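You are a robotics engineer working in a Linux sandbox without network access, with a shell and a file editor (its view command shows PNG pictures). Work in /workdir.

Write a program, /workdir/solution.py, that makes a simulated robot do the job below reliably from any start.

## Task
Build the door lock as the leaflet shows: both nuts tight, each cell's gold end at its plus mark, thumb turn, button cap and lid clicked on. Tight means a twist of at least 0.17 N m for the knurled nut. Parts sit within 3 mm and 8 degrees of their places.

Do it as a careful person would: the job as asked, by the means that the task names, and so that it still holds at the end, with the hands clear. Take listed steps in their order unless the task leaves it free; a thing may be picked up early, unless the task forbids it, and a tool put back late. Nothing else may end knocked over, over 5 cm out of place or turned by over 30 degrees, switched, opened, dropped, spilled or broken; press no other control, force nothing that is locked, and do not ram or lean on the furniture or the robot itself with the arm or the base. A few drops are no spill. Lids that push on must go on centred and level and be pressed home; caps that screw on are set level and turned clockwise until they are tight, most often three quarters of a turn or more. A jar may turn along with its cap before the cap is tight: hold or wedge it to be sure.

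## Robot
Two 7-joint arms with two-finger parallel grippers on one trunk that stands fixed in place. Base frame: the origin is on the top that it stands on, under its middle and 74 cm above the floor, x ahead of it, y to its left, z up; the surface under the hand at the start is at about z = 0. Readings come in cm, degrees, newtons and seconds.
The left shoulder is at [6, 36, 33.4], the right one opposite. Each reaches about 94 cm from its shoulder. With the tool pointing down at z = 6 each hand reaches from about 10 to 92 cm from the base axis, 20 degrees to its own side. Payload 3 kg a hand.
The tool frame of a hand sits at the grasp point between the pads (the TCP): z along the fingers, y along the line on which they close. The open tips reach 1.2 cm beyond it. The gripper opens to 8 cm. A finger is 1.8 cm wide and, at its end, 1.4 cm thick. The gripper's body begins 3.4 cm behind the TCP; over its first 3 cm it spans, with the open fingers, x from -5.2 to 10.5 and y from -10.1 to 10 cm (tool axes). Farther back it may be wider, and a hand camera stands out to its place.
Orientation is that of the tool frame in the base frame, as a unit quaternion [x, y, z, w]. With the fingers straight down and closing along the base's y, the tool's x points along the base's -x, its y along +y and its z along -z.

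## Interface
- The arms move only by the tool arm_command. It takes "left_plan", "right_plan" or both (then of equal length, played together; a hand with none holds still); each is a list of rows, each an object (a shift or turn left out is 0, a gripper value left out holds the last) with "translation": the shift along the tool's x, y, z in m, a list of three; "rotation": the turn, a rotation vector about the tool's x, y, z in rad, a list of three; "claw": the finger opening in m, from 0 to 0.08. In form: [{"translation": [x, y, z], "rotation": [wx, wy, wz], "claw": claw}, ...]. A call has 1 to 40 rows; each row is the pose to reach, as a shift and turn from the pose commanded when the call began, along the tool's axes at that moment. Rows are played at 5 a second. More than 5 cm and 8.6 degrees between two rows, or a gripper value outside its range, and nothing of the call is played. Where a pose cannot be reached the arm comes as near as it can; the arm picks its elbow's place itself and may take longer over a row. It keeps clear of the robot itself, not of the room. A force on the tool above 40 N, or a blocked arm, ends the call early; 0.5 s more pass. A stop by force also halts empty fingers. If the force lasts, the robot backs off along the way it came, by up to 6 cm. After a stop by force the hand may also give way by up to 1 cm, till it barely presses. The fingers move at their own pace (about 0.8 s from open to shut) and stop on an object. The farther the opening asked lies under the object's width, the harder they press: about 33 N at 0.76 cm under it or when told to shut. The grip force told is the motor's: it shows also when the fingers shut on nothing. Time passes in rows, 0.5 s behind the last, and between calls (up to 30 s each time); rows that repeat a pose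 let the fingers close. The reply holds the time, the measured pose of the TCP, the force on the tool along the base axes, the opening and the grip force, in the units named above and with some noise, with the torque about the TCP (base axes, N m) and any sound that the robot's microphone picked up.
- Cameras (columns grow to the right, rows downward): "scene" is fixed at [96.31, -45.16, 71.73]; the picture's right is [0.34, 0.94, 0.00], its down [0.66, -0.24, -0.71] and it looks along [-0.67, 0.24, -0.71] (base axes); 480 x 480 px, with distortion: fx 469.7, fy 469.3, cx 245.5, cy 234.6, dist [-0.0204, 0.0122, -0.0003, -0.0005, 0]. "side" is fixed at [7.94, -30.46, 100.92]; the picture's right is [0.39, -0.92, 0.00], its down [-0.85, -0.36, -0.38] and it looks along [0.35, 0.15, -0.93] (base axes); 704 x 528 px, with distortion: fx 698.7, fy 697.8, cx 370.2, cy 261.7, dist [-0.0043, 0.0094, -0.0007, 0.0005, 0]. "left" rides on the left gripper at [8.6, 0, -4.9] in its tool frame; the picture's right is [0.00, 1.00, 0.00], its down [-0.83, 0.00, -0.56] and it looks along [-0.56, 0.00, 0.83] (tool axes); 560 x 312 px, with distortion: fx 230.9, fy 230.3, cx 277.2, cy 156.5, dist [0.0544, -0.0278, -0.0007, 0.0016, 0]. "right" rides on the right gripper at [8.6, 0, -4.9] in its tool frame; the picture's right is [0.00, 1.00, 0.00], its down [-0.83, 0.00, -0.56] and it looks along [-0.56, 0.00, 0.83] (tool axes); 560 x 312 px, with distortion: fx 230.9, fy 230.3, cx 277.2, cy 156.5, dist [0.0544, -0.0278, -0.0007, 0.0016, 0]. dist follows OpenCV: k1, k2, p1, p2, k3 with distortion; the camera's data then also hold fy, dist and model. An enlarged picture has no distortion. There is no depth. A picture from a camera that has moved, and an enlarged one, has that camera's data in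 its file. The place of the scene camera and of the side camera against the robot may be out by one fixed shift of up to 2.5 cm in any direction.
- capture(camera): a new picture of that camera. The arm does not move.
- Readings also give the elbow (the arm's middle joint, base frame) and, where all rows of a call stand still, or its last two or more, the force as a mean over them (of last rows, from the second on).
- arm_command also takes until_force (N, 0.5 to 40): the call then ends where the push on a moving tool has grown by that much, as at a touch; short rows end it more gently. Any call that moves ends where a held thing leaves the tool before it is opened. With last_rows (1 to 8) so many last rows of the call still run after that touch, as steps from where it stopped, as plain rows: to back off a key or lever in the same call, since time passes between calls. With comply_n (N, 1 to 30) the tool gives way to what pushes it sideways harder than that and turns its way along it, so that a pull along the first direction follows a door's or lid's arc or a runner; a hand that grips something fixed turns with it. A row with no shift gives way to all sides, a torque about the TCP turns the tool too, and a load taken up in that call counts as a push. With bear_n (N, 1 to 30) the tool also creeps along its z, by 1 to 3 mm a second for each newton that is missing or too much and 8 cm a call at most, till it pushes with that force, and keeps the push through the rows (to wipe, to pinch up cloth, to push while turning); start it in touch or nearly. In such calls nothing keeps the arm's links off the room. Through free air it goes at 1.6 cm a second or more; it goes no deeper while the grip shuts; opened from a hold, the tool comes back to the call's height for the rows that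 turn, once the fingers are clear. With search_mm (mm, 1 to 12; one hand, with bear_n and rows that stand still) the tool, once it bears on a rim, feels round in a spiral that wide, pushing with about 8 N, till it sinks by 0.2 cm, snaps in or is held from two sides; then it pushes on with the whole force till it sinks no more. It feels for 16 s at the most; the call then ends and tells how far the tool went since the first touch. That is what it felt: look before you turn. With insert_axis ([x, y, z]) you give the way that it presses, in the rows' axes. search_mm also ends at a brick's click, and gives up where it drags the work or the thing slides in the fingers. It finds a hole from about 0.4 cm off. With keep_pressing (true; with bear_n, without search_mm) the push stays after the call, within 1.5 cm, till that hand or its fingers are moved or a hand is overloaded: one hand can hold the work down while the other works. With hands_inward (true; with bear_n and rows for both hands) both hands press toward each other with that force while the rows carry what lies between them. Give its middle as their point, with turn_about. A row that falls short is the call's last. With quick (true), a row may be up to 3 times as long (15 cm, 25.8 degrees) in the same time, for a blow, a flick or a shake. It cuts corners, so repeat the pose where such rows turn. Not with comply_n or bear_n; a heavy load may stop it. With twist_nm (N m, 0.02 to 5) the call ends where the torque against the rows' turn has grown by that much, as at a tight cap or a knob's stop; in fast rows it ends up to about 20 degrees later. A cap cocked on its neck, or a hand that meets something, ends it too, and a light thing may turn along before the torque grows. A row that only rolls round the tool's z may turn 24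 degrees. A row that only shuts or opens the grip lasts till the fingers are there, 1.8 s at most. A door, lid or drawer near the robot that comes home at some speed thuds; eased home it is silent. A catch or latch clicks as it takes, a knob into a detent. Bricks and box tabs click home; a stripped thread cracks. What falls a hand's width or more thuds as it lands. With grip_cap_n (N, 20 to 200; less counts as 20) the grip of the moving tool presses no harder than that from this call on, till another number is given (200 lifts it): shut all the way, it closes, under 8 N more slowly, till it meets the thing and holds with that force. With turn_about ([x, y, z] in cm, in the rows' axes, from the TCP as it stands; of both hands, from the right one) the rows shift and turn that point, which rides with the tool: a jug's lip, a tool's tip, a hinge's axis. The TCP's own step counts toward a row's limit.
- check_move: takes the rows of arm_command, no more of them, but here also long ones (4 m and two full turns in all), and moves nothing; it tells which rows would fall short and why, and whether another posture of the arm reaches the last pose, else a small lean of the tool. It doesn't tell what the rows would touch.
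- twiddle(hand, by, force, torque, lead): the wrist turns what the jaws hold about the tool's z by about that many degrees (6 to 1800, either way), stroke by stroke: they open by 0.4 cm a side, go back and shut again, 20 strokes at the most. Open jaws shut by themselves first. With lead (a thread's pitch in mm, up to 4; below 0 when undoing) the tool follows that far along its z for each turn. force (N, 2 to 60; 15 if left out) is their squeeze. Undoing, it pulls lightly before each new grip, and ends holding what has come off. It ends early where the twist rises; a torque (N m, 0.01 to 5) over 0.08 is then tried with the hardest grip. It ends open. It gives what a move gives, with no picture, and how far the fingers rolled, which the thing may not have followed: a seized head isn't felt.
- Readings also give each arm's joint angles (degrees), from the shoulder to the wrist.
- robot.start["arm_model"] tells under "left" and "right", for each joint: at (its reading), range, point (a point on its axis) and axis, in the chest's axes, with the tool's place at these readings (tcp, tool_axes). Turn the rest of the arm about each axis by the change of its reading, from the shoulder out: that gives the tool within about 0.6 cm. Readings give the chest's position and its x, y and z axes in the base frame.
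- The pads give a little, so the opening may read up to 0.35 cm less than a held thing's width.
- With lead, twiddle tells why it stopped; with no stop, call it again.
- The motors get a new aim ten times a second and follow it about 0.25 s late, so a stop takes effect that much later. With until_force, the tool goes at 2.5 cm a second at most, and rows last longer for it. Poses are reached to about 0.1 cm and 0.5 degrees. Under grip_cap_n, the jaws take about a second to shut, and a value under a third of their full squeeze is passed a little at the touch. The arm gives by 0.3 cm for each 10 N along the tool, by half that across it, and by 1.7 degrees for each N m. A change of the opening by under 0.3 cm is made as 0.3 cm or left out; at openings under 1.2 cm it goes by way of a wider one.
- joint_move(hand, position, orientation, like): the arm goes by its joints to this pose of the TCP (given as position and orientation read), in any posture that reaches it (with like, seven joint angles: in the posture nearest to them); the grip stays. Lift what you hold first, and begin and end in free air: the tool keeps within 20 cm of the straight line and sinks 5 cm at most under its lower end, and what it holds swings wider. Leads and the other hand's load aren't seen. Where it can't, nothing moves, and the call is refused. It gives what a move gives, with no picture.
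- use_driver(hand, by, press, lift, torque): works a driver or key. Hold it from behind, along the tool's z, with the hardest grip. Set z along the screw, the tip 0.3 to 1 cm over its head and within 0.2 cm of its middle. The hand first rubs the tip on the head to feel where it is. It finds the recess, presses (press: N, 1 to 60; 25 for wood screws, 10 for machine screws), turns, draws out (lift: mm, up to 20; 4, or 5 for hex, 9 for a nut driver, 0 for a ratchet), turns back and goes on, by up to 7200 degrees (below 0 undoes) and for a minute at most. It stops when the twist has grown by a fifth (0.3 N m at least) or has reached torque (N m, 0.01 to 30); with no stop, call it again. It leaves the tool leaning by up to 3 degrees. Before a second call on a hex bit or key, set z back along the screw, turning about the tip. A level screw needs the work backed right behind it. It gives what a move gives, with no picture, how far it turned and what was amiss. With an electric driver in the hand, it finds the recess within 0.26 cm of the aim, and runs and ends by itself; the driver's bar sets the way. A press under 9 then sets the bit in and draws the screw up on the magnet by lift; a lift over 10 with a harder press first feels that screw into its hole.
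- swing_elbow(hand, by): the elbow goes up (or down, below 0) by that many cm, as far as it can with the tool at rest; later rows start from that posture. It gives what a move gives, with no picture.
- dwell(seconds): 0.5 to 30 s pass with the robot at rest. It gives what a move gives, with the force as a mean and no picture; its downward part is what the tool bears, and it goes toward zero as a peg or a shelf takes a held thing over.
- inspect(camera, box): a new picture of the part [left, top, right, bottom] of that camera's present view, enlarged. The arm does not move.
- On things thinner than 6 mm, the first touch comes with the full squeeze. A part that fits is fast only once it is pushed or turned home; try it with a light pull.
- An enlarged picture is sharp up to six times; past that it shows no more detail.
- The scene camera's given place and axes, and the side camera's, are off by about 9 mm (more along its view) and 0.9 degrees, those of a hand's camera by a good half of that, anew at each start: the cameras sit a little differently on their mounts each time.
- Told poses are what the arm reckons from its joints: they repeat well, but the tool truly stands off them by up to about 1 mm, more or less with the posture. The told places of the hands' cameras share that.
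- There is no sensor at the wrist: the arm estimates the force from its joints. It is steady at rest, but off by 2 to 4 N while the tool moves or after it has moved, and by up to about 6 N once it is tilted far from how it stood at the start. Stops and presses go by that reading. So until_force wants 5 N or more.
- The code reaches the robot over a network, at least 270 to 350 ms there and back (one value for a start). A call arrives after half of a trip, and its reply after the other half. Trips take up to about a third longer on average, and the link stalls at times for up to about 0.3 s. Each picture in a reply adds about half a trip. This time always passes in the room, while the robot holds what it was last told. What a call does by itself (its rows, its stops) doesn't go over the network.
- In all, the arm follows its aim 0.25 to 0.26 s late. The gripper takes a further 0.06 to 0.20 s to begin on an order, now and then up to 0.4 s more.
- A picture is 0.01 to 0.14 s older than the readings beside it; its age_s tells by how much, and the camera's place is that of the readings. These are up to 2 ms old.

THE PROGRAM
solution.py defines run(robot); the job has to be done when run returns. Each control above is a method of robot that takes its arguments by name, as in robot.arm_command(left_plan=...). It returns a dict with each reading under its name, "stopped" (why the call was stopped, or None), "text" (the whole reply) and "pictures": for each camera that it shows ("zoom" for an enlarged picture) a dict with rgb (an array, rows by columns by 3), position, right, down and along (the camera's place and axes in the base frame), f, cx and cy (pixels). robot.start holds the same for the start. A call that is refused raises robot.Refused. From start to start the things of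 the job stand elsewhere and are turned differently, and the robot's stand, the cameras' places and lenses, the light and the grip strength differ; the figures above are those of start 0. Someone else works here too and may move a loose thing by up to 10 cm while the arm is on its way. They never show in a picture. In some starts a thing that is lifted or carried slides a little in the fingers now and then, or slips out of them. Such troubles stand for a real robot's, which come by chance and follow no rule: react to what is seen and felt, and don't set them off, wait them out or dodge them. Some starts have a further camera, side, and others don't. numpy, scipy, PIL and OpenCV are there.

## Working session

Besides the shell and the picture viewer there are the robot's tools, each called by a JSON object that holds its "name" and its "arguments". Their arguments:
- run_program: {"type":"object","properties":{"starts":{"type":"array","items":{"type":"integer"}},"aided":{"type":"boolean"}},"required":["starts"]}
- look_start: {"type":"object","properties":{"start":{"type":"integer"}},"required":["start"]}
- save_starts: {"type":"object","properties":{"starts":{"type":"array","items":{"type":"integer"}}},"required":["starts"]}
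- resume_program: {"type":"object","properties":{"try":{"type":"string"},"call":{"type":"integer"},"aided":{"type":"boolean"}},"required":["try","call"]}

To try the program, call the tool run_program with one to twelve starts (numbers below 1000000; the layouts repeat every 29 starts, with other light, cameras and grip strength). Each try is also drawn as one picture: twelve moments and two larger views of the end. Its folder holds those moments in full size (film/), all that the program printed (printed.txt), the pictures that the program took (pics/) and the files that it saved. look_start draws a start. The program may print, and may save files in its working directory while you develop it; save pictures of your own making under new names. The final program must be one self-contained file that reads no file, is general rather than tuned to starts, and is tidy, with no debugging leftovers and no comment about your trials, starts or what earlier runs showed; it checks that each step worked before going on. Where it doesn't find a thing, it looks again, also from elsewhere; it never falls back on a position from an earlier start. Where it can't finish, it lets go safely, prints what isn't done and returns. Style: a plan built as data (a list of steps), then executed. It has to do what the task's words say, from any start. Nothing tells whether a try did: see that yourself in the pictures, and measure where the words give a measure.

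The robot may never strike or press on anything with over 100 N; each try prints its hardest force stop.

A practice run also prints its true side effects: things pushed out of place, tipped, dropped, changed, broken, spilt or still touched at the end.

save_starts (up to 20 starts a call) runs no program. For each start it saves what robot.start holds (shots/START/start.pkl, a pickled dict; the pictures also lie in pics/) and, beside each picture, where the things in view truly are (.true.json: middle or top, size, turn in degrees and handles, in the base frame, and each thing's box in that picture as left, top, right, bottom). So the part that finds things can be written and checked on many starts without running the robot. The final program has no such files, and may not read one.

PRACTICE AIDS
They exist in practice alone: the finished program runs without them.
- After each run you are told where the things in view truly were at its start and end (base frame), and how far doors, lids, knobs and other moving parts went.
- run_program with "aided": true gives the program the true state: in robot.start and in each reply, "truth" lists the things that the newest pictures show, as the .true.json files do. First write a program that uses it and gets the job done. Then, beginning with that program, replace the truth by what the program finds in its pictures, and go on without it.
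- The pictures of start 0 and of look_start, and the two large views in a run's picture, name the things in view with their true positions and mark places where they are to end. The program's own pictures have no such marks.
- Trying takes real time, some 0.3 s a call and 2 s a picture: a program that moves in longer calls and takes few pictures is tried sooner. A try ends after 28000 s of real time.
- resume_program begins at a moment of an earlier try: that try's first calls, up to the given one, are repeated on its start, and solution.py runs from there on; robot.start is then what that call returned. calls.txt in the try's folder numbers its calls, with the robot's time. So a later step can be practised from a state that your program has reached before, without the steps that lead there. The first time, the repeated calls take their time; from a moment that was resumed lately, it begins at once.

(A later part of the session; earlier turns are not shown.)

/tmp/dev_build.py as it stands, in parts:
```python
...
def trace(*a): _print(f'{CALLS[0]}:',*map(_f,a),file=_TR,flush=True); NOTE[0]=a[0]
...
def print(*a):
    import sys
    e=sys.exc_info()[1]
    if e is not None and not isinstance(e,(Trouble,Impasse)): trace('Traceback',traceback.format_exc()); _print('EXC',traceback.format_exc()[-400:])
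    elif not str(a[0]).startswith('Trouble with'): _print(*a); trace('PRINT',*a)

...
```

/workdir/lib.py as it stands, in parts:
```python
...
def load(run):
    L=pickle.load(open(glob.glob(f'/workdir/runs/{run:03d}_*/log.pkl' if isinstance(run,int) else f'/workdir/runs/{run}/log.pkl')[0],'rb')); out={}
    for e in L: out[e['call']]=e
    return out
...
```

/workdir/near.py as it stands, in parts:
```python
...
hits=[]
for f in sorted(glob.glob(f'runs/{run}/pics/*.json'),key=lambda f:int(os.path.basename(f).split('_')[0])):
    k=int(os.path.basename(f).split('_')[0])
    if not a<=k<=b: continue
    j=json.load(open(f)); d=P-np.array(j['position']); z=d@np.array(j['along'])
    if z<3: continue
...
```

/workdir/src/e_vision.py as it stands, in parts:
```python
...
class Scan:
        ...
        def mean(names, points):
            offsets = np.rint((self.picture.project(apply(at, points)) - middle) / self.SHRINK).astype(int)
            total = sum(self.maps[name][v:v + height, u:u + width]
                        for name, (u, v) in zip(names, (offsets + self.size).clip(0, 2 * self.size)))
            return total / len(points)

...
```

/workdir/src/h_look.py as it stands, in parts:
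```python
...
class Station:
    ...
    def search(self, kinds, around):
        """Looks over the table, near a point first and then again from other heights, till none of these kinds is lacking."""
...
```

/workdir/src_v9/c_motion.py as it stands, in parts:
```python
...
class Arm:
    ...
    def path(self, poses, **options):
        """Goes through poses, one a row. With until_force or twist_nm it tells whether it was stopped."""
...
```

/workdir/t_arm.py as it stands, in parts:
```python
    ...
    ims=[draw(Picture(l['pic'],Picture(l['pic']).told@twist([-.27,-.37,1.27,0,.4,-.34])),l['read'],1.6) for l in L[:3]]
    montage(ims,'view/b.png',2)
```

{"name": "run_program", "arguments": {"starts": [112,113,114,115,116,117,118,119,120,121,122,123], "aided": false}}

```text
start 112: the program ran to its end; ended at 1851 s after 901 calls; force stops 1, the hardest at 40 N; side effects: none; picture: runs/054_start112/film.png
truly, at the start (base frame, cm): dead bolt middle [20.1, -26.1, 0.7], turned -150.0 degrees; round buzzer middle [42.7, -50.8, 0.7], turned 90.0 degrees; worm motor middle [16.0, -3.6, 0.9], turned -38.0 degrees; large gear middle [24.7, 18.8, 0.8], turned 18.0 degrees; small gear middle [8.3, -18.8, 0.8], turned 132.0 degrees; circuit board middle [21.2, 12.7, 0.8], turned 114.0 degrees; lock cover middle [68.7, -29.2, 2.3], turned -154.0 degrees; teal cell middle [20.5, -0.9, 0.7], turned 52.0 degrees; teal cell middle [37.0, 6.0, 0.7], turned 38.0 degrees; teal cell middle [34.1, -4.9, 1.0], turned 150.0 degrees; teal cell middle [41.5, -0.2, 0.7], turned 48.0 degrees; knurled nut middle [34.1, -38.9, 0.7], turned 114.0 degrees; knurled nut middle [54.2, -41.3, 0.7], turned -47.0 degrees; thumb turn middle [55.2, -25.2, 1.1],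 turned 153.0 degrees; red button cap middle [57.6, -13.3, 0.6], turned -90.0 degrees; battery lid middle [45.0, -12.5, 1.6], turned 56.0 degrees
truly, at the end (base frame, cm): dead bolt middle [35.7, -24.2, 2.3], turned -45.0 degrees; round buzzer middle [39.2, -18.3, 2.3], turned -166.0 degrees; worm motor middle [35.2, -15.7, 2.5], turned -45.0 degrees; large gear middle [35.0, -18.8, 3.0], turned -96.0 degrees; small gear middle [37.6, -20.2, 3.0], turned -100.0 degrees; circuit board middle [30.0, -19.6, 3.0], turned -45.0 degrees; lock cover middle [34.3, -19.5, 3.9], turned -45.0 degrees; teal cell middle [24.9, -10.2, 2.3], turned -45.0 degrees; teal cell middle [27.6, -12.6, 2.3], turned -44.0 degrees; teal cell middle [28.8, -13.9, 2.3], turned 136.0 degrees; teal cell middle [26.3, -11.3, 2.3], turned 136.0 degrees; knurled nut middle [31.2, -15.6, 5.7], turned -113.0 degrees; knurled nut middle [40.7, -20.2, 5.7], turned 96.0 degrees; thumb turn middle [35.0, -18.7, 7.3], turned 134.0 degrees; red button cap middle [29.3, -19.5, 5.6], turned -161.0 degrees; battery lid middle [26.9, -12.0, 3.2], turned 135.0 degrees
Trouble with the cell: there is no room for the fingers.
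Trouble with the motor: it is not under the hand.
The lock is built.

start 113: the program ran to its end; ended at 1863 s after 943 calls; force stops 0; side effects: none; picture: runs/054_start113/film.png
truly, at the start (base frame, cm): dead bolt middle [41.6, -40.9, 0.7], turned -57.0 degrees; round buzzer middle [20.4, -22.4, 0.7], turned 28.0 degrees; worm motor middle [10.2, 11.0, 0.9], turned 130.0 degrees; large gear middle [54.4, -17.0, 0.8], turned 171.0 degrees; small gear middle [22.6, 10.9, 0.8], turned 123.0 degrees; circuit board middle [17.9, 4.1, 0.8], turned 115.0 degrees; lock cover middle [72.3, -26.4, 2.3], turned -153.0 degrees; teal cell middle [20.7, -4.0, 0.7], turned -158.0 degrees; teal cell middle [35.8, 11.2, 0.7], turned -142.0 degrees; teal cell middle [34.3, 0.4, 1.2], turned -45.0 degrees; teal cell middle [25.5, -0.5, 0.7], turned -25.0 degrees; knurled nut middle [54.1, -25.2, 0.7], turned 44.0 degrees; knurled nut middle [48.7, -34.3, 0.7], turned -44.0 degrees; thumb turn middle [53.7, -7.0, 1.1], turned 48.0 degrees; red button cap middle [56.9, -30.7, 0.6], turned -44.0 degrees; battery lid middle [43.5, -7.4, 1.6], turned -45.0 degrees
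truly, at the end (base frame, cm): dead bolt middle [35.7, -24.2, 2.3], turned -46.0 degrees; round buzzer middle [39.2, -18.2, 2.3], turned 58.0 degrees; worm motor middle [35.1, -15.7, 2.5], turned -45.0 degrees; large gear middle [35.0, -18.7, 3.0], turned 43.0 degrees; small gear middle [37.5, -20.3, 3.0], turned -51.0 degrees; circuit board middle [30.0, -19.6, 3.0], turned -45.0 degrees; lock cover middle [34.4, -19.4, 3.9], turned -45.0 degrees; teal cell middle [28.7, -13.9, 2.3], turned 136.0 degrees; teal cell middle [26.3, -11.4, 2.3], turned 135.0 degrees; teal cell middle [25.0, -10.2, 2.3], turned -45.0 degrees; teal cell middle [27.5, -12.6, 2.3], turned -44.0 degrees; knurled nut middle [31.2, -15.6, 5.7], turned -95.0 degrees; knurled nut middle [40.7, -20.2, 5.7], turned 36.0 degrees; thumb turn middle [35.0, -18.7, 7.3], turned -45.0 degrees; red button cap middle [29.4, -19.5, 5.6], turned -90.0 degrees; battery lid middle [26.9, -12.0, 3.2], turned 135.0 degrees
Trouble with the cell: the left hand was stopped.
Trouble with the cell: the hand met something.
The lock is built.

start 114: the program ran to its end; ended at 1668 s after 862 calls; force stops 0; side effects: none; picture: runs/054_start114/film.png
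truly, at the start (base frame, cm): dead bolt middle [47.7, -47.7, 0.7], turned 58.0 degrees; round buzzer middle [56.4, -24.4, 0.7], turned 9.0 degrees; worm motor middle [42.7, 0.0, 0.9], turned 146.0 degrees; large gear middle [23.6, 11.8, 0.8], turned -46.0 degrees; small gear middle [25.7, -24.7, 0.8], turned 153.0 degrees; circuit board middle [16.9, 22.1, 0.8], turned 21.0 degrees; lock cover middle [67.0, -29.1, 2.3], turned -168.0 degrees; teal cell middle [19.8, 2.2, 0.7], turned 121.0 degrees; teal cell middle [32.4, 2.5, 1.2], turned -40.0 degrees; teal cell middle [37.6, 8.5, 0.7], turned -173.0 degrees; teal cell middle [36.2, -7.8, 0.7], turned -94.0 degrees; knurled nut middle [44.8, -33.9, 0.7], turned 21.0 degrees; thumb turn middle [59.1, -17.4, 1.1], turned 14.0 degrees; red button cap middle [44.8, -13.5, 0.6], turned -106.0 degrees; battery lid middle [49.0, -7.0, 1.6], turned 46.0 degrees; leaflet middle [57.8, 8.3, 13.3], turned -45.0 degrees
truly, at the end (base frame, cm): round buzzer middle [39.2, -18.2, 2.3], turned -51.0 degrees; worm motor middle [35.1, -15.7, 2.5], turned -45.0 degrees; large gear middle [35.0, -18.7, 3.0], turned -165.0 degrees; small gear middle [37.6, -20.3, 3.0], turned 125.0 degrees; circuit board middle [29.9, -19.6, 3.0], turned -45.0 degrees; lock cover middle [34.4, -19.4, 3.8], turned -45.0 degrees; teal cell middle [26.2, -11.4, 2.3], turned 134.0 degrees; teal cell middle [25.0, -10.2, 2.3], turned -45.0 degrees; teal cell middle [28.9, -13.9, 2.3], turned -45.0 degrees; teal cell middle [27.5, -12.7, 2.3], turned -44.0 degrees; knurled nut middle [31.2, -15.6, 5.7], turned -4.0 degrees; knurled nut middle [40.7, -20.2, 5.7], turned 170.0 degrees; thumb turn middle [35.0, -18.7, 7.3], turned -45.0 degrees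; red button cap middle [29.4, -19.5, 5.6], turned 13.0 degrees; battery lid middle [26.9, -12.0, 3.2], turned -45.0 degrees
Trouble with the cell: it is not under the hand.
The lock is built.

start 115: the program ran to its end; ended at 1958 s after 962 calls; force stops 1, the hardest at 40 N; side effects: none; picture: runs/054_start115/film.png
truly, at the start (base frame, cm): dead bolt middle [11.8, -20.5, 0.7], turned -121.0 degrees; round buzzer middle [22.9, -44.9, 0.7], turned -160.0 degrees; worm motor middle [27.0, -5.3, 0.9], turned -30.0 degrees; large gear middle [40.7, 6.6, 0.8], turned 57.0 degrees; small gear middle [51.5, 0.6, 0.8], turned -179.0 degrees; circuit board middle [41.1, -0.6, 0.8], turned -157.0 degrees; lock cover middle [45.3, -64.2, 2.3], turned 84.0 degrees; teal cell middle [41.5, -12.5, 0.7], turned -171.0 degrees; teal cell middle [50.6, -9.8, 0.7], turned -31.0 degrees; teal cell middle [51.4, -20.5, 0.7], turned -81.0 degrees; teal cell middle [44.6, -18.3, 1.2], turned -83.0 degrees; knurled nut middle [32.8, -49.0, 0.7], turned -153.0 degrees; knurled nut middle [17.6, -55.5, 0.7], turned 59.0 degrees; thumb turn middle [38.0, -50.3, 1.1], turned -92.0 degrees; red button cap middle [39.2, -29.3, 0.6], turned 129.0 degrees; battery lid middle [47.6, -30.3, 1.6], turned 26.0 degrees
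truly, at the end (base frame, cm): dead bolt middle [28.1, -32.4, 2.3], turned -90.0 degrees; round buzzer middle [34.8, -30.6, 2.3], turned 94.0 degrees; worm motor middle [33.7, -25.9, 2.5], turned -90.0 degrees; large gear middle [31.5, -28.0, 3.0], turned -111.0 degrees; small gear middle [32.2, -30.9, 3.0], turned 179.0 degrees; circuit board middle [27.2, -25.1, 3.0], turned -90.0 degrees; lock cover middle [30.5, -28.1, 3.9], turned -90.0 degrees; teal cell middle [30.6, -18.5, 2.3], turned -90.0 degrees; teal cell middle [30.6, -16.6, 2.3], turned 90.0 degrees; teal cell middle [30.6, -20.2, 2.3], turned 90.0 degrees; teal cell middle [30.5, -14.8, 2.3], turned -89.0 degrees; knurled nut middle [31.0, -23.1, 5.7], turned 180.0 degrees; knurled nut middle [34.5, -33.1, 5.7], turned -99.0 degrees; thumb turn middle [31.5, -28.0, 7.3], turned -90.0 degrees; red button cap middle [26.9, -24.6, 5.6], turned 39.0 degrees; battery lid middle [30.5, -17.5, 3.2], turned -90.0 degrees
Trouble with the nut: it is not under the hand.
The lock is built.

start 116: the program ran to its end; ended at 1575 s after 803 calls; force stops 0; side effects: none; picture: runs/054_start116/film.png
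truly, at the start (base frame, cm): dead bolt middle [28.7, -31.3, 0.7], turned -139.0 degrees; round buzzer middle [45.9, -28.9, 0.7], turned -72.0 degrees; worm motor middle [10.7, 4.1, 0.9], turned -37.0 degrees; large gear middle [14.5, -2.9, 0.8], turned -180.0 degrees; small gear middle [14.2, 10.2, 0.8], turned 46.0 degrees; circuit board middle [12.3, -10.2, 0.8], turned -30.0 degrees; lock cover middle [49.5, -51.3, 2.3], turned -156.0 degrees; teal cell middle [32.4, 13.5, 0.7], turned -160.0 degrees; teal cell middle [38.0, 8.2, 0.7], turned -147.0 degrees; teal cell middle [45.6, 0.3, 0.7], turned 60.0 degrees; teal cell middle [36.4, -1.3, 1.2], turned -53.0 degrees; knurled nut middle [51.1, -37.2, 0.7], turned 109.0 degrees; knurled nut middle [65.9, -31.8, 0.7], turned 31.0 degrees; thumb turn middle [49.8, -24.8, 1.1], turned 134.0 degrees; red button cap middle [52.4, -29.4, 0.6], turned 50.0 degrees; battery lid middle [43.4, -10.4, 1.6], turned -41.0 degrees
truly, at the end (base frame, cm): dead bolt middle [35.8, -24.3, 2.3], turned -45.0 degrees; round buzzer middle [39.1, -18.3, 2.3], turned -160.0 degrees; worm motor middle [35.1, -15.7, 2.5], turned -46.0 degrees; large gear middle [35.0, -18.7, 3.0], turned -119.0 degrees; small gear middle [37.5, -20.2, 3.0], turned 64.0 degrees; circuit board middle [30.0, -19.7, 3.0], turned -45.0 degrees; lock cover middle [34.4, -19.4, 3.9], turned -45.0 degrees; teal cell middle [28.8, -14.0, 2.3], turned 134.0 degrees; teal cell middle [27.5, -12.7, 2.3], turned -45.0 degrees; teal cell middle [26.2, -11.4, 2.3], turned 135.0 degrees; teal cell middle [25.0, -10.1, 2.3], turned -44.0 degrees; knurled nut middle [40.7, -20.2, 5.7], turned -106.0 degrees; knurled nut middle [31.2, -15.6, 5.7], turned 20.0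 degrees; thumb turn middle [35.0, -18.7, 7.3], turned -46.0 degrees; red button cap middle [29.4, -19.5, 5.6], turned -52.0 degrees; battery lid middle [26.9, -12.0, 3.2], turned 135.0 degrees
Trouble with the board: it does not lie as it did.
Trouble with the cover: it is not under the hand.
The lock is built.

start 117: the program ran to its end; ended at 1924 s after 967 calls; force stops 0; side effects: none; picture: runs/054_start117/film.png
truly, at the start (base frame, cm): dead bolt middle [31.1, -42.2, 0.7], turned -89.0 degrees; round buzzer middle [39.6, -33.0, 0.7], turned 2.0 degrees; worm motor middle [27.3, 12.5, 0.9], turned 42.0 degrees; large gear middle [20.4, 3.7, 0.8], turned 124.0 degrees; small gear middle [39.6, -9.5, 0.8], turned 177.0 degrees; circuit board middle [38.7, 2.7, 0.8], turned 80.0 degrees; lock cover middle [54.1, -60.4, 2.3], turned 11.0 degrees; teal cell middle [28.4, -3.9, 0.7], turned 77.0 degrees; teal cell middle [37.2, -4.5, 0.7], turned -136.0 degrees; teal cell middle [51.6, -13.3, 0.7], turned 99.0 degrees; teal cell middle [44.5, -17.8, 1.2], turned -90.0 degrees; knurled nut middle [33.0, -50.2, 0.7], turned 138.0 degrees; knurled nut middle [26.9, -62.4, 0.7], turned 78.0 degrees; thumb turn middle [40.0, -55.2, 1.1], turned -4.0 degrees; red button cap middle [43.9, -36.3, 0.6], turned 168.0 degrees; battery lid middle [47.0, -28.1, 1.6], turned -129.0 degrees
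truly, at the end (base frame, cm): dead bolt middle [28.1, -32.5, 2.3], turned -91.0 degrees; round buzzer middle [34.8, -30.6, 2.3], turned -133.0 degrees; worm motor middle [33.7, -25.9, 2.5], turned -89.0 degrees; large gear middle [31.5, -28.0, 3.0], turned 137.0 degrees; small gear middle [32.2, -30.9, 3.0], turned 136.0 degrees; circuit board middle [27.3, -25.0, 3.0], turned -90.0 degrees; lock cover middle [30.5, -28.1, 3.8], turned -90.0 degrees; teal cell middle [30.6, -16.6, 2.3], turned 90.0 degrees; teal cell middle [30.6, -18.4, 2.3], turned -89.0 degrees; teal cell middle [30.6, -20.2, 2.3], turned 91.0 degrees; teal cell middle [30.5, -14.8, 2.3], turned -90.0 degrees; knurled nut middle [34.5, -33.1, 5.7], turned 102.0 degrees; knurled nut middle [31.0, -23.1, 5.7], turned 135.0 degrees; thumb turn middle [31.5, -28.0, 7.3], turned 90.0 degrees; red button cap middle [26.9, -24.6, 5.6], turned -32.0 degrees; battery lid middle [30.5, -17.5, 3.2], turned -90.0 degrees
Trouble with the cell: it is not under the hand.
Trouble with the nut: the right hand was stopped.
Trouble with the nut: the right hand was stopped.
The lock is built.

start 118: the program ran to its end; ended at 2264 s after 1075 calls; force stops 0; side effects: none; picture: runs/054_start118/film.png
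truly, at the start (base frame, cm): dead bolt middle [21.8, -61.5, 0.7], turned -125.0 degrees; round buzzer middle [18.7, -31.4, 0.7], turned 175.0 degrees; worm motor middle [30.6, -2.1, 0.9], turned 19.0 degrees; large gear middle [59.3, 3.3, 0.8], turned -114.0 degrees; small gear middle [26.0, 11.9, 0.8], turned -86.0 degrees; circuit board middle [15.5, -11.0, 0.8], turned 27.0 degrees; lock cover middle [44.9, -53.8, 2.3], turned -138.0 degrees; teal cell middle [41.8, -7.0, 0.7], turned -175.0 degrees; teal cell middle [42.8, 3.1, 0.7], turned 175.0 degrees; teal cell middle [44.5, -14.0, 1.2], turned -90.0 degrees; teal cell middle [50.5, -11.1, 0.7], turned 17.0 degrees; knurled nut middle [25.0, -45.7, 0.7], turned 124.0 degrees; knurled nut middle [32.0, -54.8, 0.7], turned 45.0 degrees; thumb turn middle [30.9, -39.7, 1.1], turned -89.0 degrees; red button cap middle [37.6, -38.7, 0.6], turned 97.0 degrees; battery lid middle [45.9, -39.2, 1.6], turned -162.0 degrees
truly, at the end (base frame, cm): dead bolt middle [28.1, -32.5, 2.3], turned -90.0 degrees; round buzzer middle [34.8, -30.6, 2.3], turned 74.0 degrees; worm motor middle [33.7, -25.9, 2.5], turned -90.0 degrees; small gear middle [32.2, -30.9, 3.0], turned 130.0 degrees; circuit board middle [27.3, -25.0, 3.0], turned -91.0 degrees; lock cover middle [30.5, -28.1, 3.9], turned -90.0 degrees; teal cell middle [30.6, -20.2, 2.3], turned 91.0 degrees; teal cell middle [30.5, -14.8, 2.3], turned -90.0 degrees; teal cell middle [30.5, -16.6, 2.3], turned 90.0 degrees; teal cell middle [30.5, -18.4, 2.3], turned -89.0 degrees; knurled nut middle [31.0, -23.1, 5.7], turned 139.0 degrees; knurled nut middle [34.5, -33.1, 5.7], turned -150.0 degrees; thumb turn middle [31.5, -28.0, 7.3], turned 90.0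 degrees; red button cap middle [26.9, -24.6, 5.6], turned 140.0 degrees; battery lid middle [30.5, -17.5, 3.2], turned -90.0 degrees
Trouble with the buzzer: the left hand did not get where it was sent.
Trouble with the board: it does not lie as it did.
Trouble with the motor: the left hand was stopped.
Trouble with the motor: it does not lie as it did.
Trouble with the motor: it does not lie as it did.
Trouble with the nut: the right hand was stopped.
The lock is built.

start 119: the program ran to its end; ended at 1905 s after 1003 calls; force stops 0; side effects: none; picture: runs/054_start119/film.png
truly, at the start (base frame, cm): dead bolt middle [30.8, -29.8, 0.7], turned -49.0 degrees; round buzzer middle [50.1, -40.6, 0.7], turned -43.0 degrees; worm motor middle [33.1, 8.4, 0.9], turned 131.0 degrees; large gear middle [18.9, 19.6, 0.8], turned 84.0 degrees; small gear middle [36.2, -8.4, 0.8], turned -33.0 degrees; circuit board middle [12.3, -23.3, 0.8], turned 77.0 degrees; lock cover middle [65.8, -31.5, 2.3], turned -5.0 degrees; teal cell middle [20.3, -1.2, 0.7], turned 82.0 degrees; teal cell middle [15.0, -5.9, 0.7], turned 78.0 degrees; teal cell middle [41.0, 4.9, 0.7], turned -176.0 degrees; teal cell middle [37.0, -2.3, 1.2], turned -45.0 degrees; knurled nut middle [48.2, -18.7, 0.7], turned -37.0 degrees; knurled nut middle [50.5, -34.1, 0.7], turned -94.0 degrees; thumb turn middle [58.1, -15.0, 1.1], turned 91.0 degrees; red button cap middle [45.8, -27.5, 0.6], turned -56.0 degrees; battery lid middle [43.8, -6.1, 1.6], turned -48.0 degrees
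truly, at the end (base frame, cm): dead bolt middle [35.7, -24.2, 2.3], turned -45.0 degrees; round buzzer middle [39.2, -18.3, 2.3], turned 62.0 degrees; worm motor middle [35.2, -15.7, 2.5], turned -45.0 degrees; large gear middle [35.0, -18.8, 3.0], turned 37.0 degrees; small gear middle [37.5, -20.3, 3.0], turned 119.0 degrees; circuit board middle [30.0, -19.7, 3.0], turned -45.0 degrees; lock cover middle [34.4, -19.5, 3.9], turned -45.0 degrees; teal cell middle [26.3, -11.4, 2.3], turned 135.0 degrees; teal cell middle [28.8, -13.9, 2.3], turned 135.0 degrees; teal cell middle [27.5, -12.7, 2.3], turned -45.0 degrees; teal cell middle [25.0, -10.1, 2.3], turned -45.0 degrees; knurled nut middle [31.2, -15.6, 5.7], turned 149.0 degrees; knurled nut middle [40.7, -20.2, 5.7], turned 62.0 degrees; thumb turn middle [35.0, -18.7, 7.3], turned 135.0 degrees; red button cap middle [29.4, -19.6, 5.6], turned 140.0 degrees; battery lid middle [26.9, -12.0, 3.2], turned -45.0 degrees
Trouble with the cell: the left hand was stopped.
Trouble with the bolt: the left hand was stopped.
Trouble with the bolt: the fingers did not get it right.
Trouble with the board: it does not lie as it did.
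The lock is built.

start 120: the program ran to its end; ended at 1591 s after 823 calls; force stops 0; side effects: none; picture: runs/054_start120/film.png
truly, at the start (base frame, cm): dead bolt middle [19.5, -25.3, 0.7], turned 77.0 degrees; round buzzer middle [32.1, -28.9, 0.7], turned 165.0 degrees; worm motor middle [12.2, 4.1, 0.9], turned -170.0 degrees; large gear middle [21.3, 6.4, 0.8], turned -167.0 degrees; small gear middle [19.5, -0.7, 0.8], turned 171.0 degrees; circuit board middle [14.2, -5.3, 0.8], turned -35.0 degrees; lock cover middle [57.8, -45.5, 2.3], turned -67.0 degrees; teal cell middle [15.1, 13.9, 0.7], turned 26.0 degrees; teal cell middle [30.8, -1.8, 0.7], turned 101.0 degrees; teal cell middle [33.1, 11.5, 0.7], turned -91.0 degrees; teal cell middle [42.0, 3.6, 0.7], turned 23.0 degrees; knurled nut middle [41.7, -30.1, 0.7], turned -23.0 degrees; knurled nut middle [43.8, -25.4, 0.7], turned -99.0 degrees; thumb turn middle [56.2, -25.6, 1.1], turned 17.0 degrees; red button cap middle [55.1, -11.4, 0.6], turned -105.0 degrees; battery lid middle [45.2, -8.4, 1.6], turned 73.0 degrees
truly, at the end (base frame, cm): dead bolt middle [35.7, -24.3, 2.3], turned -45.0 degrees; round buzzer middle [39.2, -18.3, 2.3], turned -152.0 degrees; worm motor middle [35.1, -15.7, 2.5], turned -44.0 degrees; large gear middle [35.0, -18.7, 3.0], turned -170.0 degrees; small gear middle [37.6, -20.3, 3.0], turned 20.0 degrees; circuit board middle [30.0, -19.6, 3.0], turned -45.0 degrees; lock cover middle [34.4, -19.5, 3.9], turned -45.0 degrees; teal cell middle [28.8, -13.9, 2.3], turned 136.0 degrees; teal cell middle [26.3, -11.4, 2.3], turned 135.0 degrees; teal cell middle [27.5, -12.7, 2.3], turned -44.0 degrees; teal cell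 middle [25.0, -10.2, 2.3], turned -45.0 degrees; knurled nut middle [31.2, -15.6, 5.7], turned -160.0 degrees; knurled nut middle [40.7, -20.2, 5.7], turned 61.0 degrees; thumb turn middle [35.0, -18.7, 7.3], turned 135.0 degrees; red button cap middle [29.4, -19.6, 5.6], turned -180.0 degrees; battery lid middle [26.9, -12.0, 3.2], turned 135.0 degrees
The lock is built.

start 121: the program ran to its end; ended at 1449 s after 751 calls; force stops 0; side effects: none; picture: runs/054_start121/film.png
truly, at the start (base frame, cm): dead bolt middle [25.7, -27.6, 0.7], turned -170.0 degrees; round buzzer middle [35.3, -35.4, 0.7], turned -143.0 degrees; worm motor middle [16.1, -20.1, 0.9], turned -51.0 degrees; large gear middle [18.9, 9.1, 0.8], turned -148.0 degrees; small gear middle [22.7, 0.6, 0.8], turned -98.0 degrees; circuit board middle [25.8, -6.7, 0.8], turned -124.0 degrees; lock cover middle [68.0, -29.0, 2.3], turned 51.0 degrees; teal cell middle [25.0, 15.4, 0.7], turned -158.0 degrees; teal cell middle [36.3, 7.7, 0.7], turned -103.0 degrees; teal cell middle [34.6, -2.6, 1.2], turned -57.0 degrees; teal cell middle [41.9, 2.2, 0.7], turned 179.0 degrees; knurled nut middle [56.1, -33.4, 0.7], turned 43.0 degrees; knurled nut middle [47.8, -34.3, 0.7], turned -7.0 degrees; thumb turn middle [62.5, -18.1, 1.1], turned 46.0 degrees; red button cap middle [51.7, -25.8, 0.6], turned 157.0 degrees; battery lid middle [50.4, -13.2, 1.6], turned -94.0 degrees
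truly, at the end (base frame, cm): dead bolt middle [39.3, -27.7, 2.3], turned -45.0 degrees; round buzzer middle [42.7, -21.7, 2.3], turned -91.0 degrees; worm motor middle [38.7, -19.2, 2.5], turned -45.0 degrees; large gear middle [38.5, -22.3, 3.0], turned 138.0 degrees; small gear middle [41.1, -23.9, 3.0], turned 82.0 degrees; circuit board middle [33.6, -23.1, 3.0], turned -45.0 degrees; lock cover middle [37.9, -23.0, 3.9], turned -45.0 degrees; teal cell middle [32.3, -17.5, 2.3], turned 136.0 degrees; teal cell middle [29.8, -14.9, 2.3], turned 135.0 degrees; teal cell middle [28.5, -13.7, 2.3], turned -45.0 degrees; teal cell middle [31.0, -16.2, 2.3], turned -45.0 degrees; knurled nut middle [34.7, -19.1, 5.7], turned -134.0 degrees; knurled nut middle [44.3, -23.7, 5.7], turned 4.0 degrees; thumb turn middle [38.5, -22.3, 7.3], turned -45.0 degrees; red button cap middle [32.9, -23.1, 5.6], turned -38.0 degrees; battery lid middle [30.4, -15.5, 3.2], turned -45.0 degrees
Trouble with the cell: the hand met something.
The lock is built.

start 122: the program ran to its end; ended at 1939 s after 968 calls; force stops 1, the hardest at 45 N; side effects: none; picture: runs/054_start122/film.png
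truly, at the start (base frame, cm): dead bolt middle [33.0, -37.6, 0.7], turned 109.0 degrees; round buzzer middle [27.4, -24.6, 0.7], turned 161.0 degrees; worm motor middle [5.8, -17.6, 0.9], turned -109.0 degrees; large gear middle [16.1, -5.9, 0.8], turned 121.0 degrees; small gear middle [20.8, 14.3, 0.8], turned -140.0 degrees; circuit board middle [10.0, -9.9, 0.8], turned -119.0 degrees; lock cover middle [58.2, -32.4, 2.3], turned -133.0 degrees; teal cell middle [22.6, 7.4, 1.2], turned -33.0 degrees; teal cell middle [37.9, 7.3, 0.7], turned 79.0 degrees; teal cell middle [52.8, -7.6, 0.7], turned -138.0 degrees; teal cell middle [36.2, -5.9, 0.7], turned 13.0 degrees; knurled nut middle [42.8, -27.2, 0.7], turned -75.0 degrees; knurled nut middle [39.3, -32.4, 0.7], turned 115.0 degrees; thumb turn middle [51.2, -18.4, 1.1], turned -3.0 degrees; red button cap middle [61.0, -16.5, 0.6], turned 24.0 degrees; battery lid middle [41.6, -1.0, 1.6], turned 129.0 degrees
truly, at the end (base frame, cm): dead bolt middle [35.7, -24.3, 2.3], turned -45.0 degrees; round buzzer middle [39.1, -18.3, 2.3], turned 25.0 degrees; worm motor middle [35.1, -15.7, 2.5], turned -45.0 degrees; large gear middle [35.0, -18.8, 3.0], turned 168.0 degrees; small gear middle [37.6, -20.3, 3.0], turned 82.0 degrees; circuit board middle [29.9, -19.7, 3.0], turned -45.0 degrees; lock cover middle [34.3, -19.6, 3.9], turned -45.0 degrees; teal cell middle [28.8, -13.9, 2.3], turned 136.0 degrees; teal cell middle [27.5, -12.7, 2.3], turned -45.0 degrees; teal cell middle [24.9, -10.2, 2.3], turned -45.0 degrees; teal cell middle [26.2, -11.4, 2.3], turned -46.0 degrees; knurled nut middle [40.7, -20.2, 5.7], turned 99.0 degrees; knurled nut middle [31.2, -15.6, 5.7], turned -2.0 degrees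; thumb turn middle [35.0, -18.7, 7.3], turned 128.0 degrees; red button cap middle [29.3, -19.7, 5.6], turned -51.0 degrees; battery lid middle [26.9, -12.0, 3.2], turned 135.0 degrees
Trouble with the small gear: the right arm was stopped on its way.
Trouble with the small gear: joint_move was refused: it found no way there; nothing moved.
The lock is built.

start 123: the program ran to its end; ended at 1665 s after 868 calls; force stops 1, the hardest at 40 N; side effects: none; picture: runs/054_start123/film.png
truly, at the start (base frame, cm): dead bolt middle [38.8, -33.8, 0.7], turned -28.0 degrees; round buzzer middle [52.3, -20.9, 0.7], turned -135.0 degrees; worm motor middle [18.2, 17.3, 0.9], turned -96.0 degrees; large gear middle [22.4, -26.3, 0.8], turned -3.0 degrees; small gear middle [16.6, -19.5, 0.8], turned -60.0 degrees; circuit board middle [18.8, 7.9, 0.8], turned 44.0 degrees; lock cover middle [71.1, -28.1, 2.3], turned -157.0 degrees; teal cell middle [27.6, 12.7, 0.7], turned -16.0 degrees; teal cell middle [22.0, 2.8, 0.7], turned 167.0 degrees; teal cell middle [35.7, 1.1, 1.2], turned -39.0 degrees; teal cell middle [38.9, 7.7, 0.7], turned -153.0 degrees; knurled nut middle [47.3, -30.5, 0.7], turned -26.0 degrees; knurled nut middle [52.6, -33.0, 0.7], turned -25.0 degrees; thumb turn middle [48.7, -23.6, 1.1], turned 66.0 degrees; red button cap middle [47.1, -14.9, 0.6], turned 132.0 degrees; battery lid middle [44.3, -8.4, 1.6], turned 50.0 degrees
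truly, at the end (base frame, cm): dead bolt middle [35.7, -24.2, 2.3], turned -45.0 degrees; round buzzer middle [39.2, -18.2, 2.3], turned 122.0 degrees; worm motor middle [35.1, -15.8, 2.5], turned -45.0 degrees; large gear middle [35.0, -18.8, 3.0], turned 39.0 degrees; small gear middle [37.6, -20.3, 3.0], turned 106.0 degrees; circuit board middle [29.9, -19.7, 3.0], turned -45.0 degrees; lock cover middle [34.4, -19.5, 3.9], turned -45.0 degrees; teal cell middle [28.9, -13.9, 2.3], turned 135.0 degrees; teal cell middle [26.3, -11.4, 2.3], turned 135.0 degrees; teal cell middle [25.0, -10.1, 2.3], turned -44.0 degrees; teal cell middle [27.5, -12.7, 2.3], turned -45.0 degrees; knurled nut middle [31.2, -15.6, 5.7], turned 155.0 degrees; knurled nut middle [40.7, -20.2, 5.7], turned 130.0 degrees; thumb turn middle [35.0, -18.7, 7.3], turned -45.0 degrees; red button cap middle [29.4, -19.6, 5.6], turned -95.0 degrees; battery lid middle [26.9, -12.0, 3.2], turned 135.0 degrees
Trouble with the board: it does not lie as it did.
The lock is built.
```

```bash
cd /workdir && cat > polar.py <<'EOF'
"""polar.py run:x:y:yaw ...: from each run's own pictures, the empty holder and a late view of it with four cells, laid flat"""
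import sys,glob,json,os,cv2,numpy as np
rows=[]
for a in sys.argv[1:]:
    run,x,y,yaw=a.split(':'); c,s=np.cos(np.radians(float(yaw))),np.sin(np.radians(float(yaw)))
    N=220; g=(np.arange(N)-N/2)/N*9; U,V=np.meshgrid(g,g)
    P=np.stack([float(x)+c*U+s*V,float(y)+s*U-c*V,0*U+2.3],-1); views=[]
    for f in sorted(glob.glob(f'runs/{run}/pics/*.json'),key=lambda f:int(os.path.basename(f).split('_')[0])):
        if 'scene' in f or 'side' in f: continue
        j=json.load(open(f)); d=P-np.array(j['position']); z=d@np.array(j['along'])
        if z.min()<3 or j['f']/z.mean()<9: continue
        u=j['cx']+j['f']*(d@np.array(j['right']))/z; v=j['cy']+j['f']*(d@np.array(j['down']))/z
        im=cv2.imread(f[:-5]+'.png'); h,w=im.shape[:2]
        if ((u>0)&(u<w)&(v>0)&(v<h))[50:-50,40:-40].mean()<0.97: continue
        o=cv2.remap(im,u.astype('f4'),v.astype('f4'),cv2.INTER_CUBIC); b,gr,r=o.astype(float).transpose(2,0,1)+1
        teal=(b/r>1.4)&(gr/r>1.4)&(gr>20); gold=(r/b>1.6)&(gr/b>1.3)&(r>30)
        cols=[slice(int(N/2+(k-.4)*N/9),int(N/2+(k+.4)*N/9)) for k in (-2.7,-.9,.9,2.7)]
        full=min(teal[95:125,k].mean() for k in cols)>0.5 and min(gold[45:175,k].mean() for k in cols)>0.1
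        views.append((full,os.path.basename(f).split('_')[0],o,j['f']/z.mean()))
    pair=[next(v for v in views if v[3]>20),([v for v in views if v[0]] or views)[-1]]
    for t,n,o,_ in pair: cv2.putText(o,run[9:]+' '+n,(4,14),0,.5,(0,0,255),1)
    rows.append(np.hstack([p[2] for p in pair]))
while len(rows)%3: rows.append(0*rows[0])
cv2.imwrite('view/b.png',np.vstack([np.hstack(rows[i:i+3]) for i in range(0,len(rows),3)]))
EOF
python polar.py 054_start1{12,13,14,16,19,20,22,23}:26.9:-12:-45 054_start11{5,7,8}:30.5:-17.5:-90 054_start121:30.4:-15.5:-45; python near.py 054_start122 35 -18.7 7 900 1100 8 9; tail -62 runs/054_start122/calls.txt | awk '{printf "%s:%s:%s ",$1,int($2),substr($4,1,3)}'
```

```text
6
905:1820:arm 906:1821:arm 907:1823:arm 908:1824:arm 909:1825:arm 910:1831:arm 911:1832:arm 912:1834:arm 913:1834:ins 914:1840:joi 915:1841:arm 916:1841:cap 917:1842:ins 918:1847:arm 919:1847:ins 920:1849:arm 921:1851:arm 922:1854:arm 923:1858:joi 924:1860:arm 925:1861:ins 926:1861:cap 927:1863:arm 928:1865:arm 929:1869:arm 930:1871:arm 931:1872:arm 932:1873:arm 933:1874:arm 934:1876:arm 935:1877:arm 936:1883:arm 937:1884:arm 938:1886:arm 939:1886:ins 940:1888:joi 941:1890:arm 942:1890:cap 943:1891:ins 944:1895:arm 945:1896:ins 946:1898:arm 947:1900:arm 948:1902:arm 949:1904:joi 950:1907:arm 951:1907:ins 952:1908:cap 953:1910:arm 954:1911:arm 955:1919:arm 956:1920:arm 957:1921:arm 958:1922:arm 959:1924:arm 960:1925:arm 961:1930:arm 962:1931:arm 963:1934:arm 964:1934:ins 965:1936:joi 966:1938:joi 
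```

View /workdir/view/b.png

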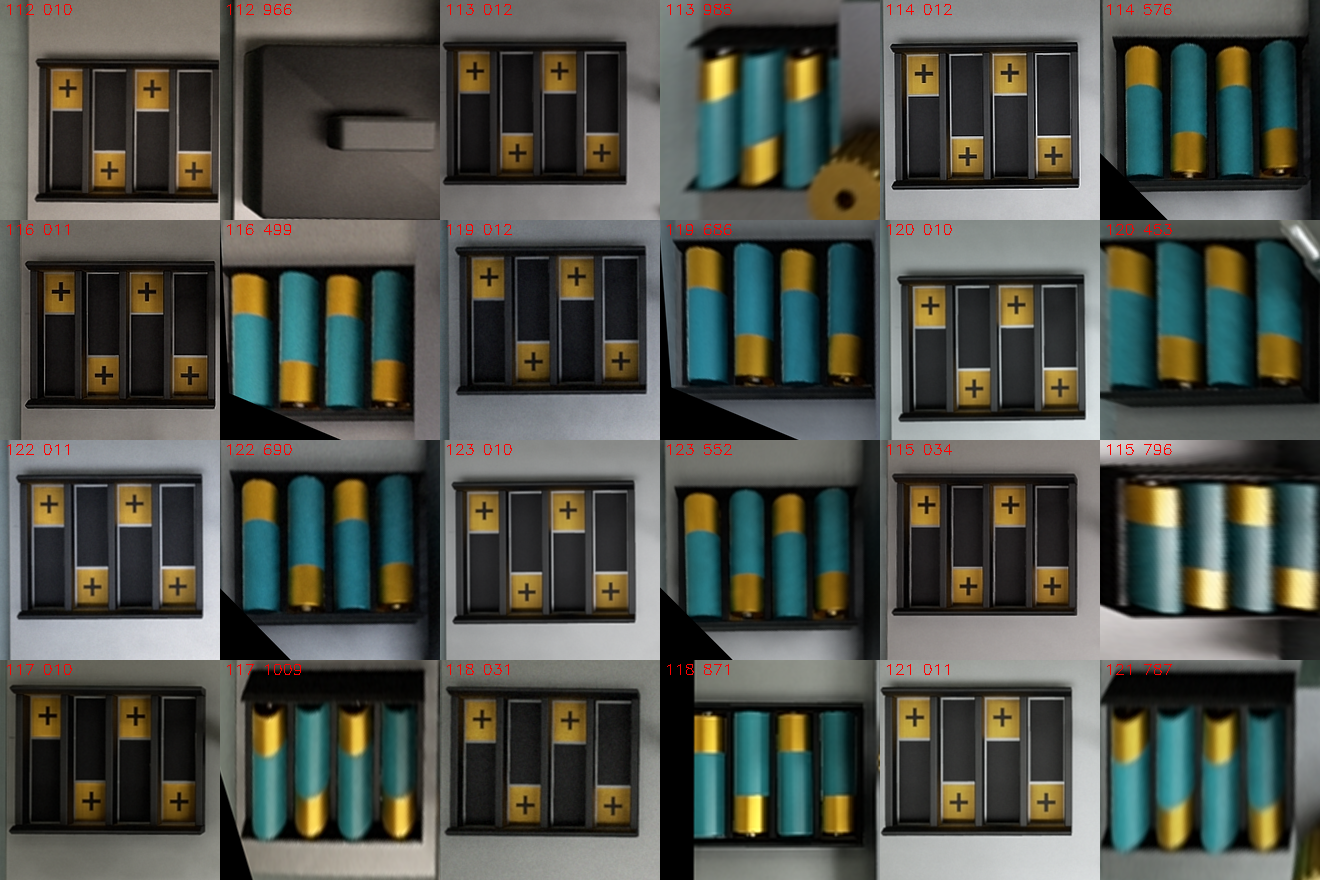

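View /workdir/view/a.png

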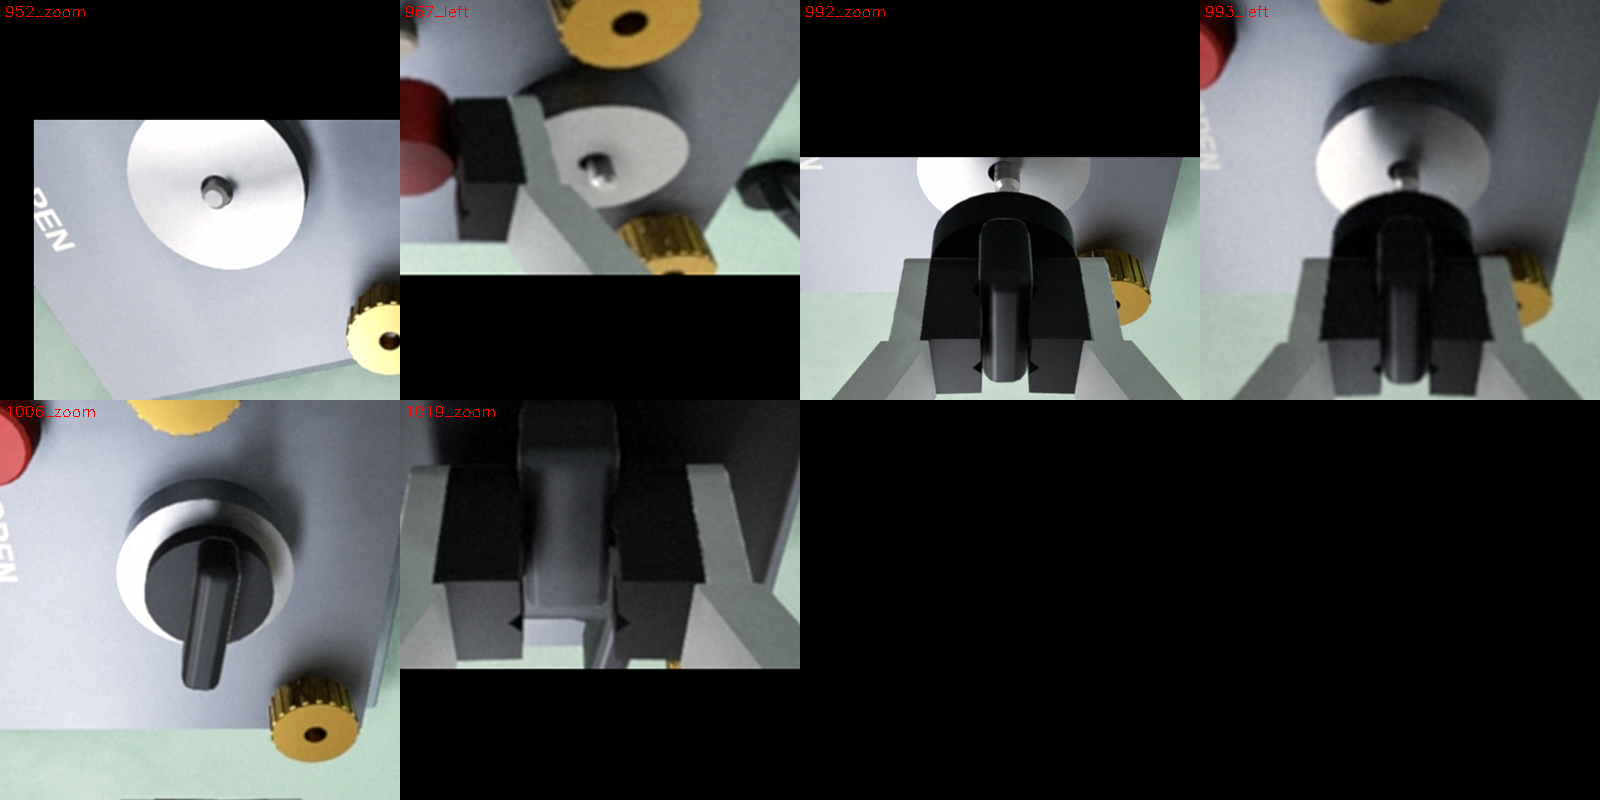

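```bash
cd /workdir && python - <<'EOF'
import glob,re
out=[]
for f in sorted(glob.glob('runs/0[2-5]*/trace.txt')):
    cur=None; log=[]
    for l in open(f):
        if ' == ' in l: cur='thumb turn direct' in l; log=[]
        if cur and re.search(r': (down|pressed|seated)',l):
            m=re.search(r'TRUE \[.*?\] (-?\d+) tilt (\d+)',l); log.append((l.split()[1][0],m and int(m[1])))
            if 'seated' in l: out.append((f[5:16],float(re.search(r'\[(.*?)\]',l)[1].split()[5]),list(log)))
print(len(out),[round(o[1]) for o in out])
for o in out:
    if abs(o[1])>2 or any(v and abs(v)>2 for _,v in o[2]): print(o)
EOF
grep -n "^TURN" -A8 src/d_shapes.py | cut -c1-170; grep -n "def release" -A10 src/c_motion.py; python near.py 054_start112 27.5 -12.7 2.3 250 700 4 14; cp view/a.png view/c.png; python near.py 054_start113 27.5 -12.7 2.3 330 700 4 14; python -c "
import cv2,numpy as np;cv2.imwrite('view/a.png',np.vstack([cv2.imread('view/c.png'),cv2.imread('view/a.png')])[::2,::2])"
```

```text
65 [-1, 0, -1, -1, 0, 0, -1, -1, 0, -1, -1, 0, -1, -1, 0, -1, -2, 0, -1, 0, 0, -1, -1, -1, -1, -1, -1, -1, -1, 0, -1, -1, -1, -1, 0, -1, -1, -1, -1, -1, 0, 0, 0, -1, 0, -1, -1, -1, -1, -1, -1, 0, 0, -1, -1, 0, 0, 0, 0, -1, -1, -1, -1, 0, -1]
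('037_start0/', -2.02, [('d', 0), ('p', 0), ('s', 0)])
241:TURN = Kind('thumb turn', [rod(0, 0, (0, 0.7), 1.49, 'black'), block((-1.69, 1.69), (-0.445, 0.445), (0.67, 2.2), 'black', 0.28),
242-                           underside(disc(0, 0, 0, 0.36, ''))],
243-            180, (Grip((0, 0, 1.55), 0.6, 0.9, fits=True), Grip((0, 0, 1.45), 0.45, 3.4, ACROSS), Grip((0, 0, 0.4), 0.5, 2.9)),
244-            tuple(turn(z=a) for a in range(0, 180, 20)), (turn(x=122), turn(y=77), OVER))
245-LID = Kind('lid', [block((-4.1, 4.1), (-3.3, 3.3), (-0.1, 2.2), 'black', 0.22),
246-                   block((-1.77, 1.77), (-0.6, 0.6), (1.95, 3.2), 'grey', 0.28)],
247-           180, (Grip((0, 0, 2.8), 0.42, 1.2, fits=True), Grip((0, 0, 2.8), 0.42, 3.4, ACROSS), Grip((0, 0, 1.2), 0.5, 6.6)),
248-           falls=(SIDE, turn(y=90), turn(x=160), OVER))
249-RACK = Kind('rack', [block((-7.4, 7.4), (-1.49, 1.49), (0, 0.5), 'wood', 0.05)]
239:    def release(self, opening):
240-        """Opens the fingers, and wider for as long as they still clamp something."""
241-        for wider in opening + np.array([0, 0.4, 0.8]):
242-            if self.grip(wider) < wider - 0.15 or self.reading('grip_force') < 8:
243-                break
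244-
245-    def travel(self, goal):
246-        """Goes by the joints to a posture on a way that is clear, and level if the hand holds something.
247-
248-        The robot finds its own way past a piece that it refuses.
249-        """
17
8
```

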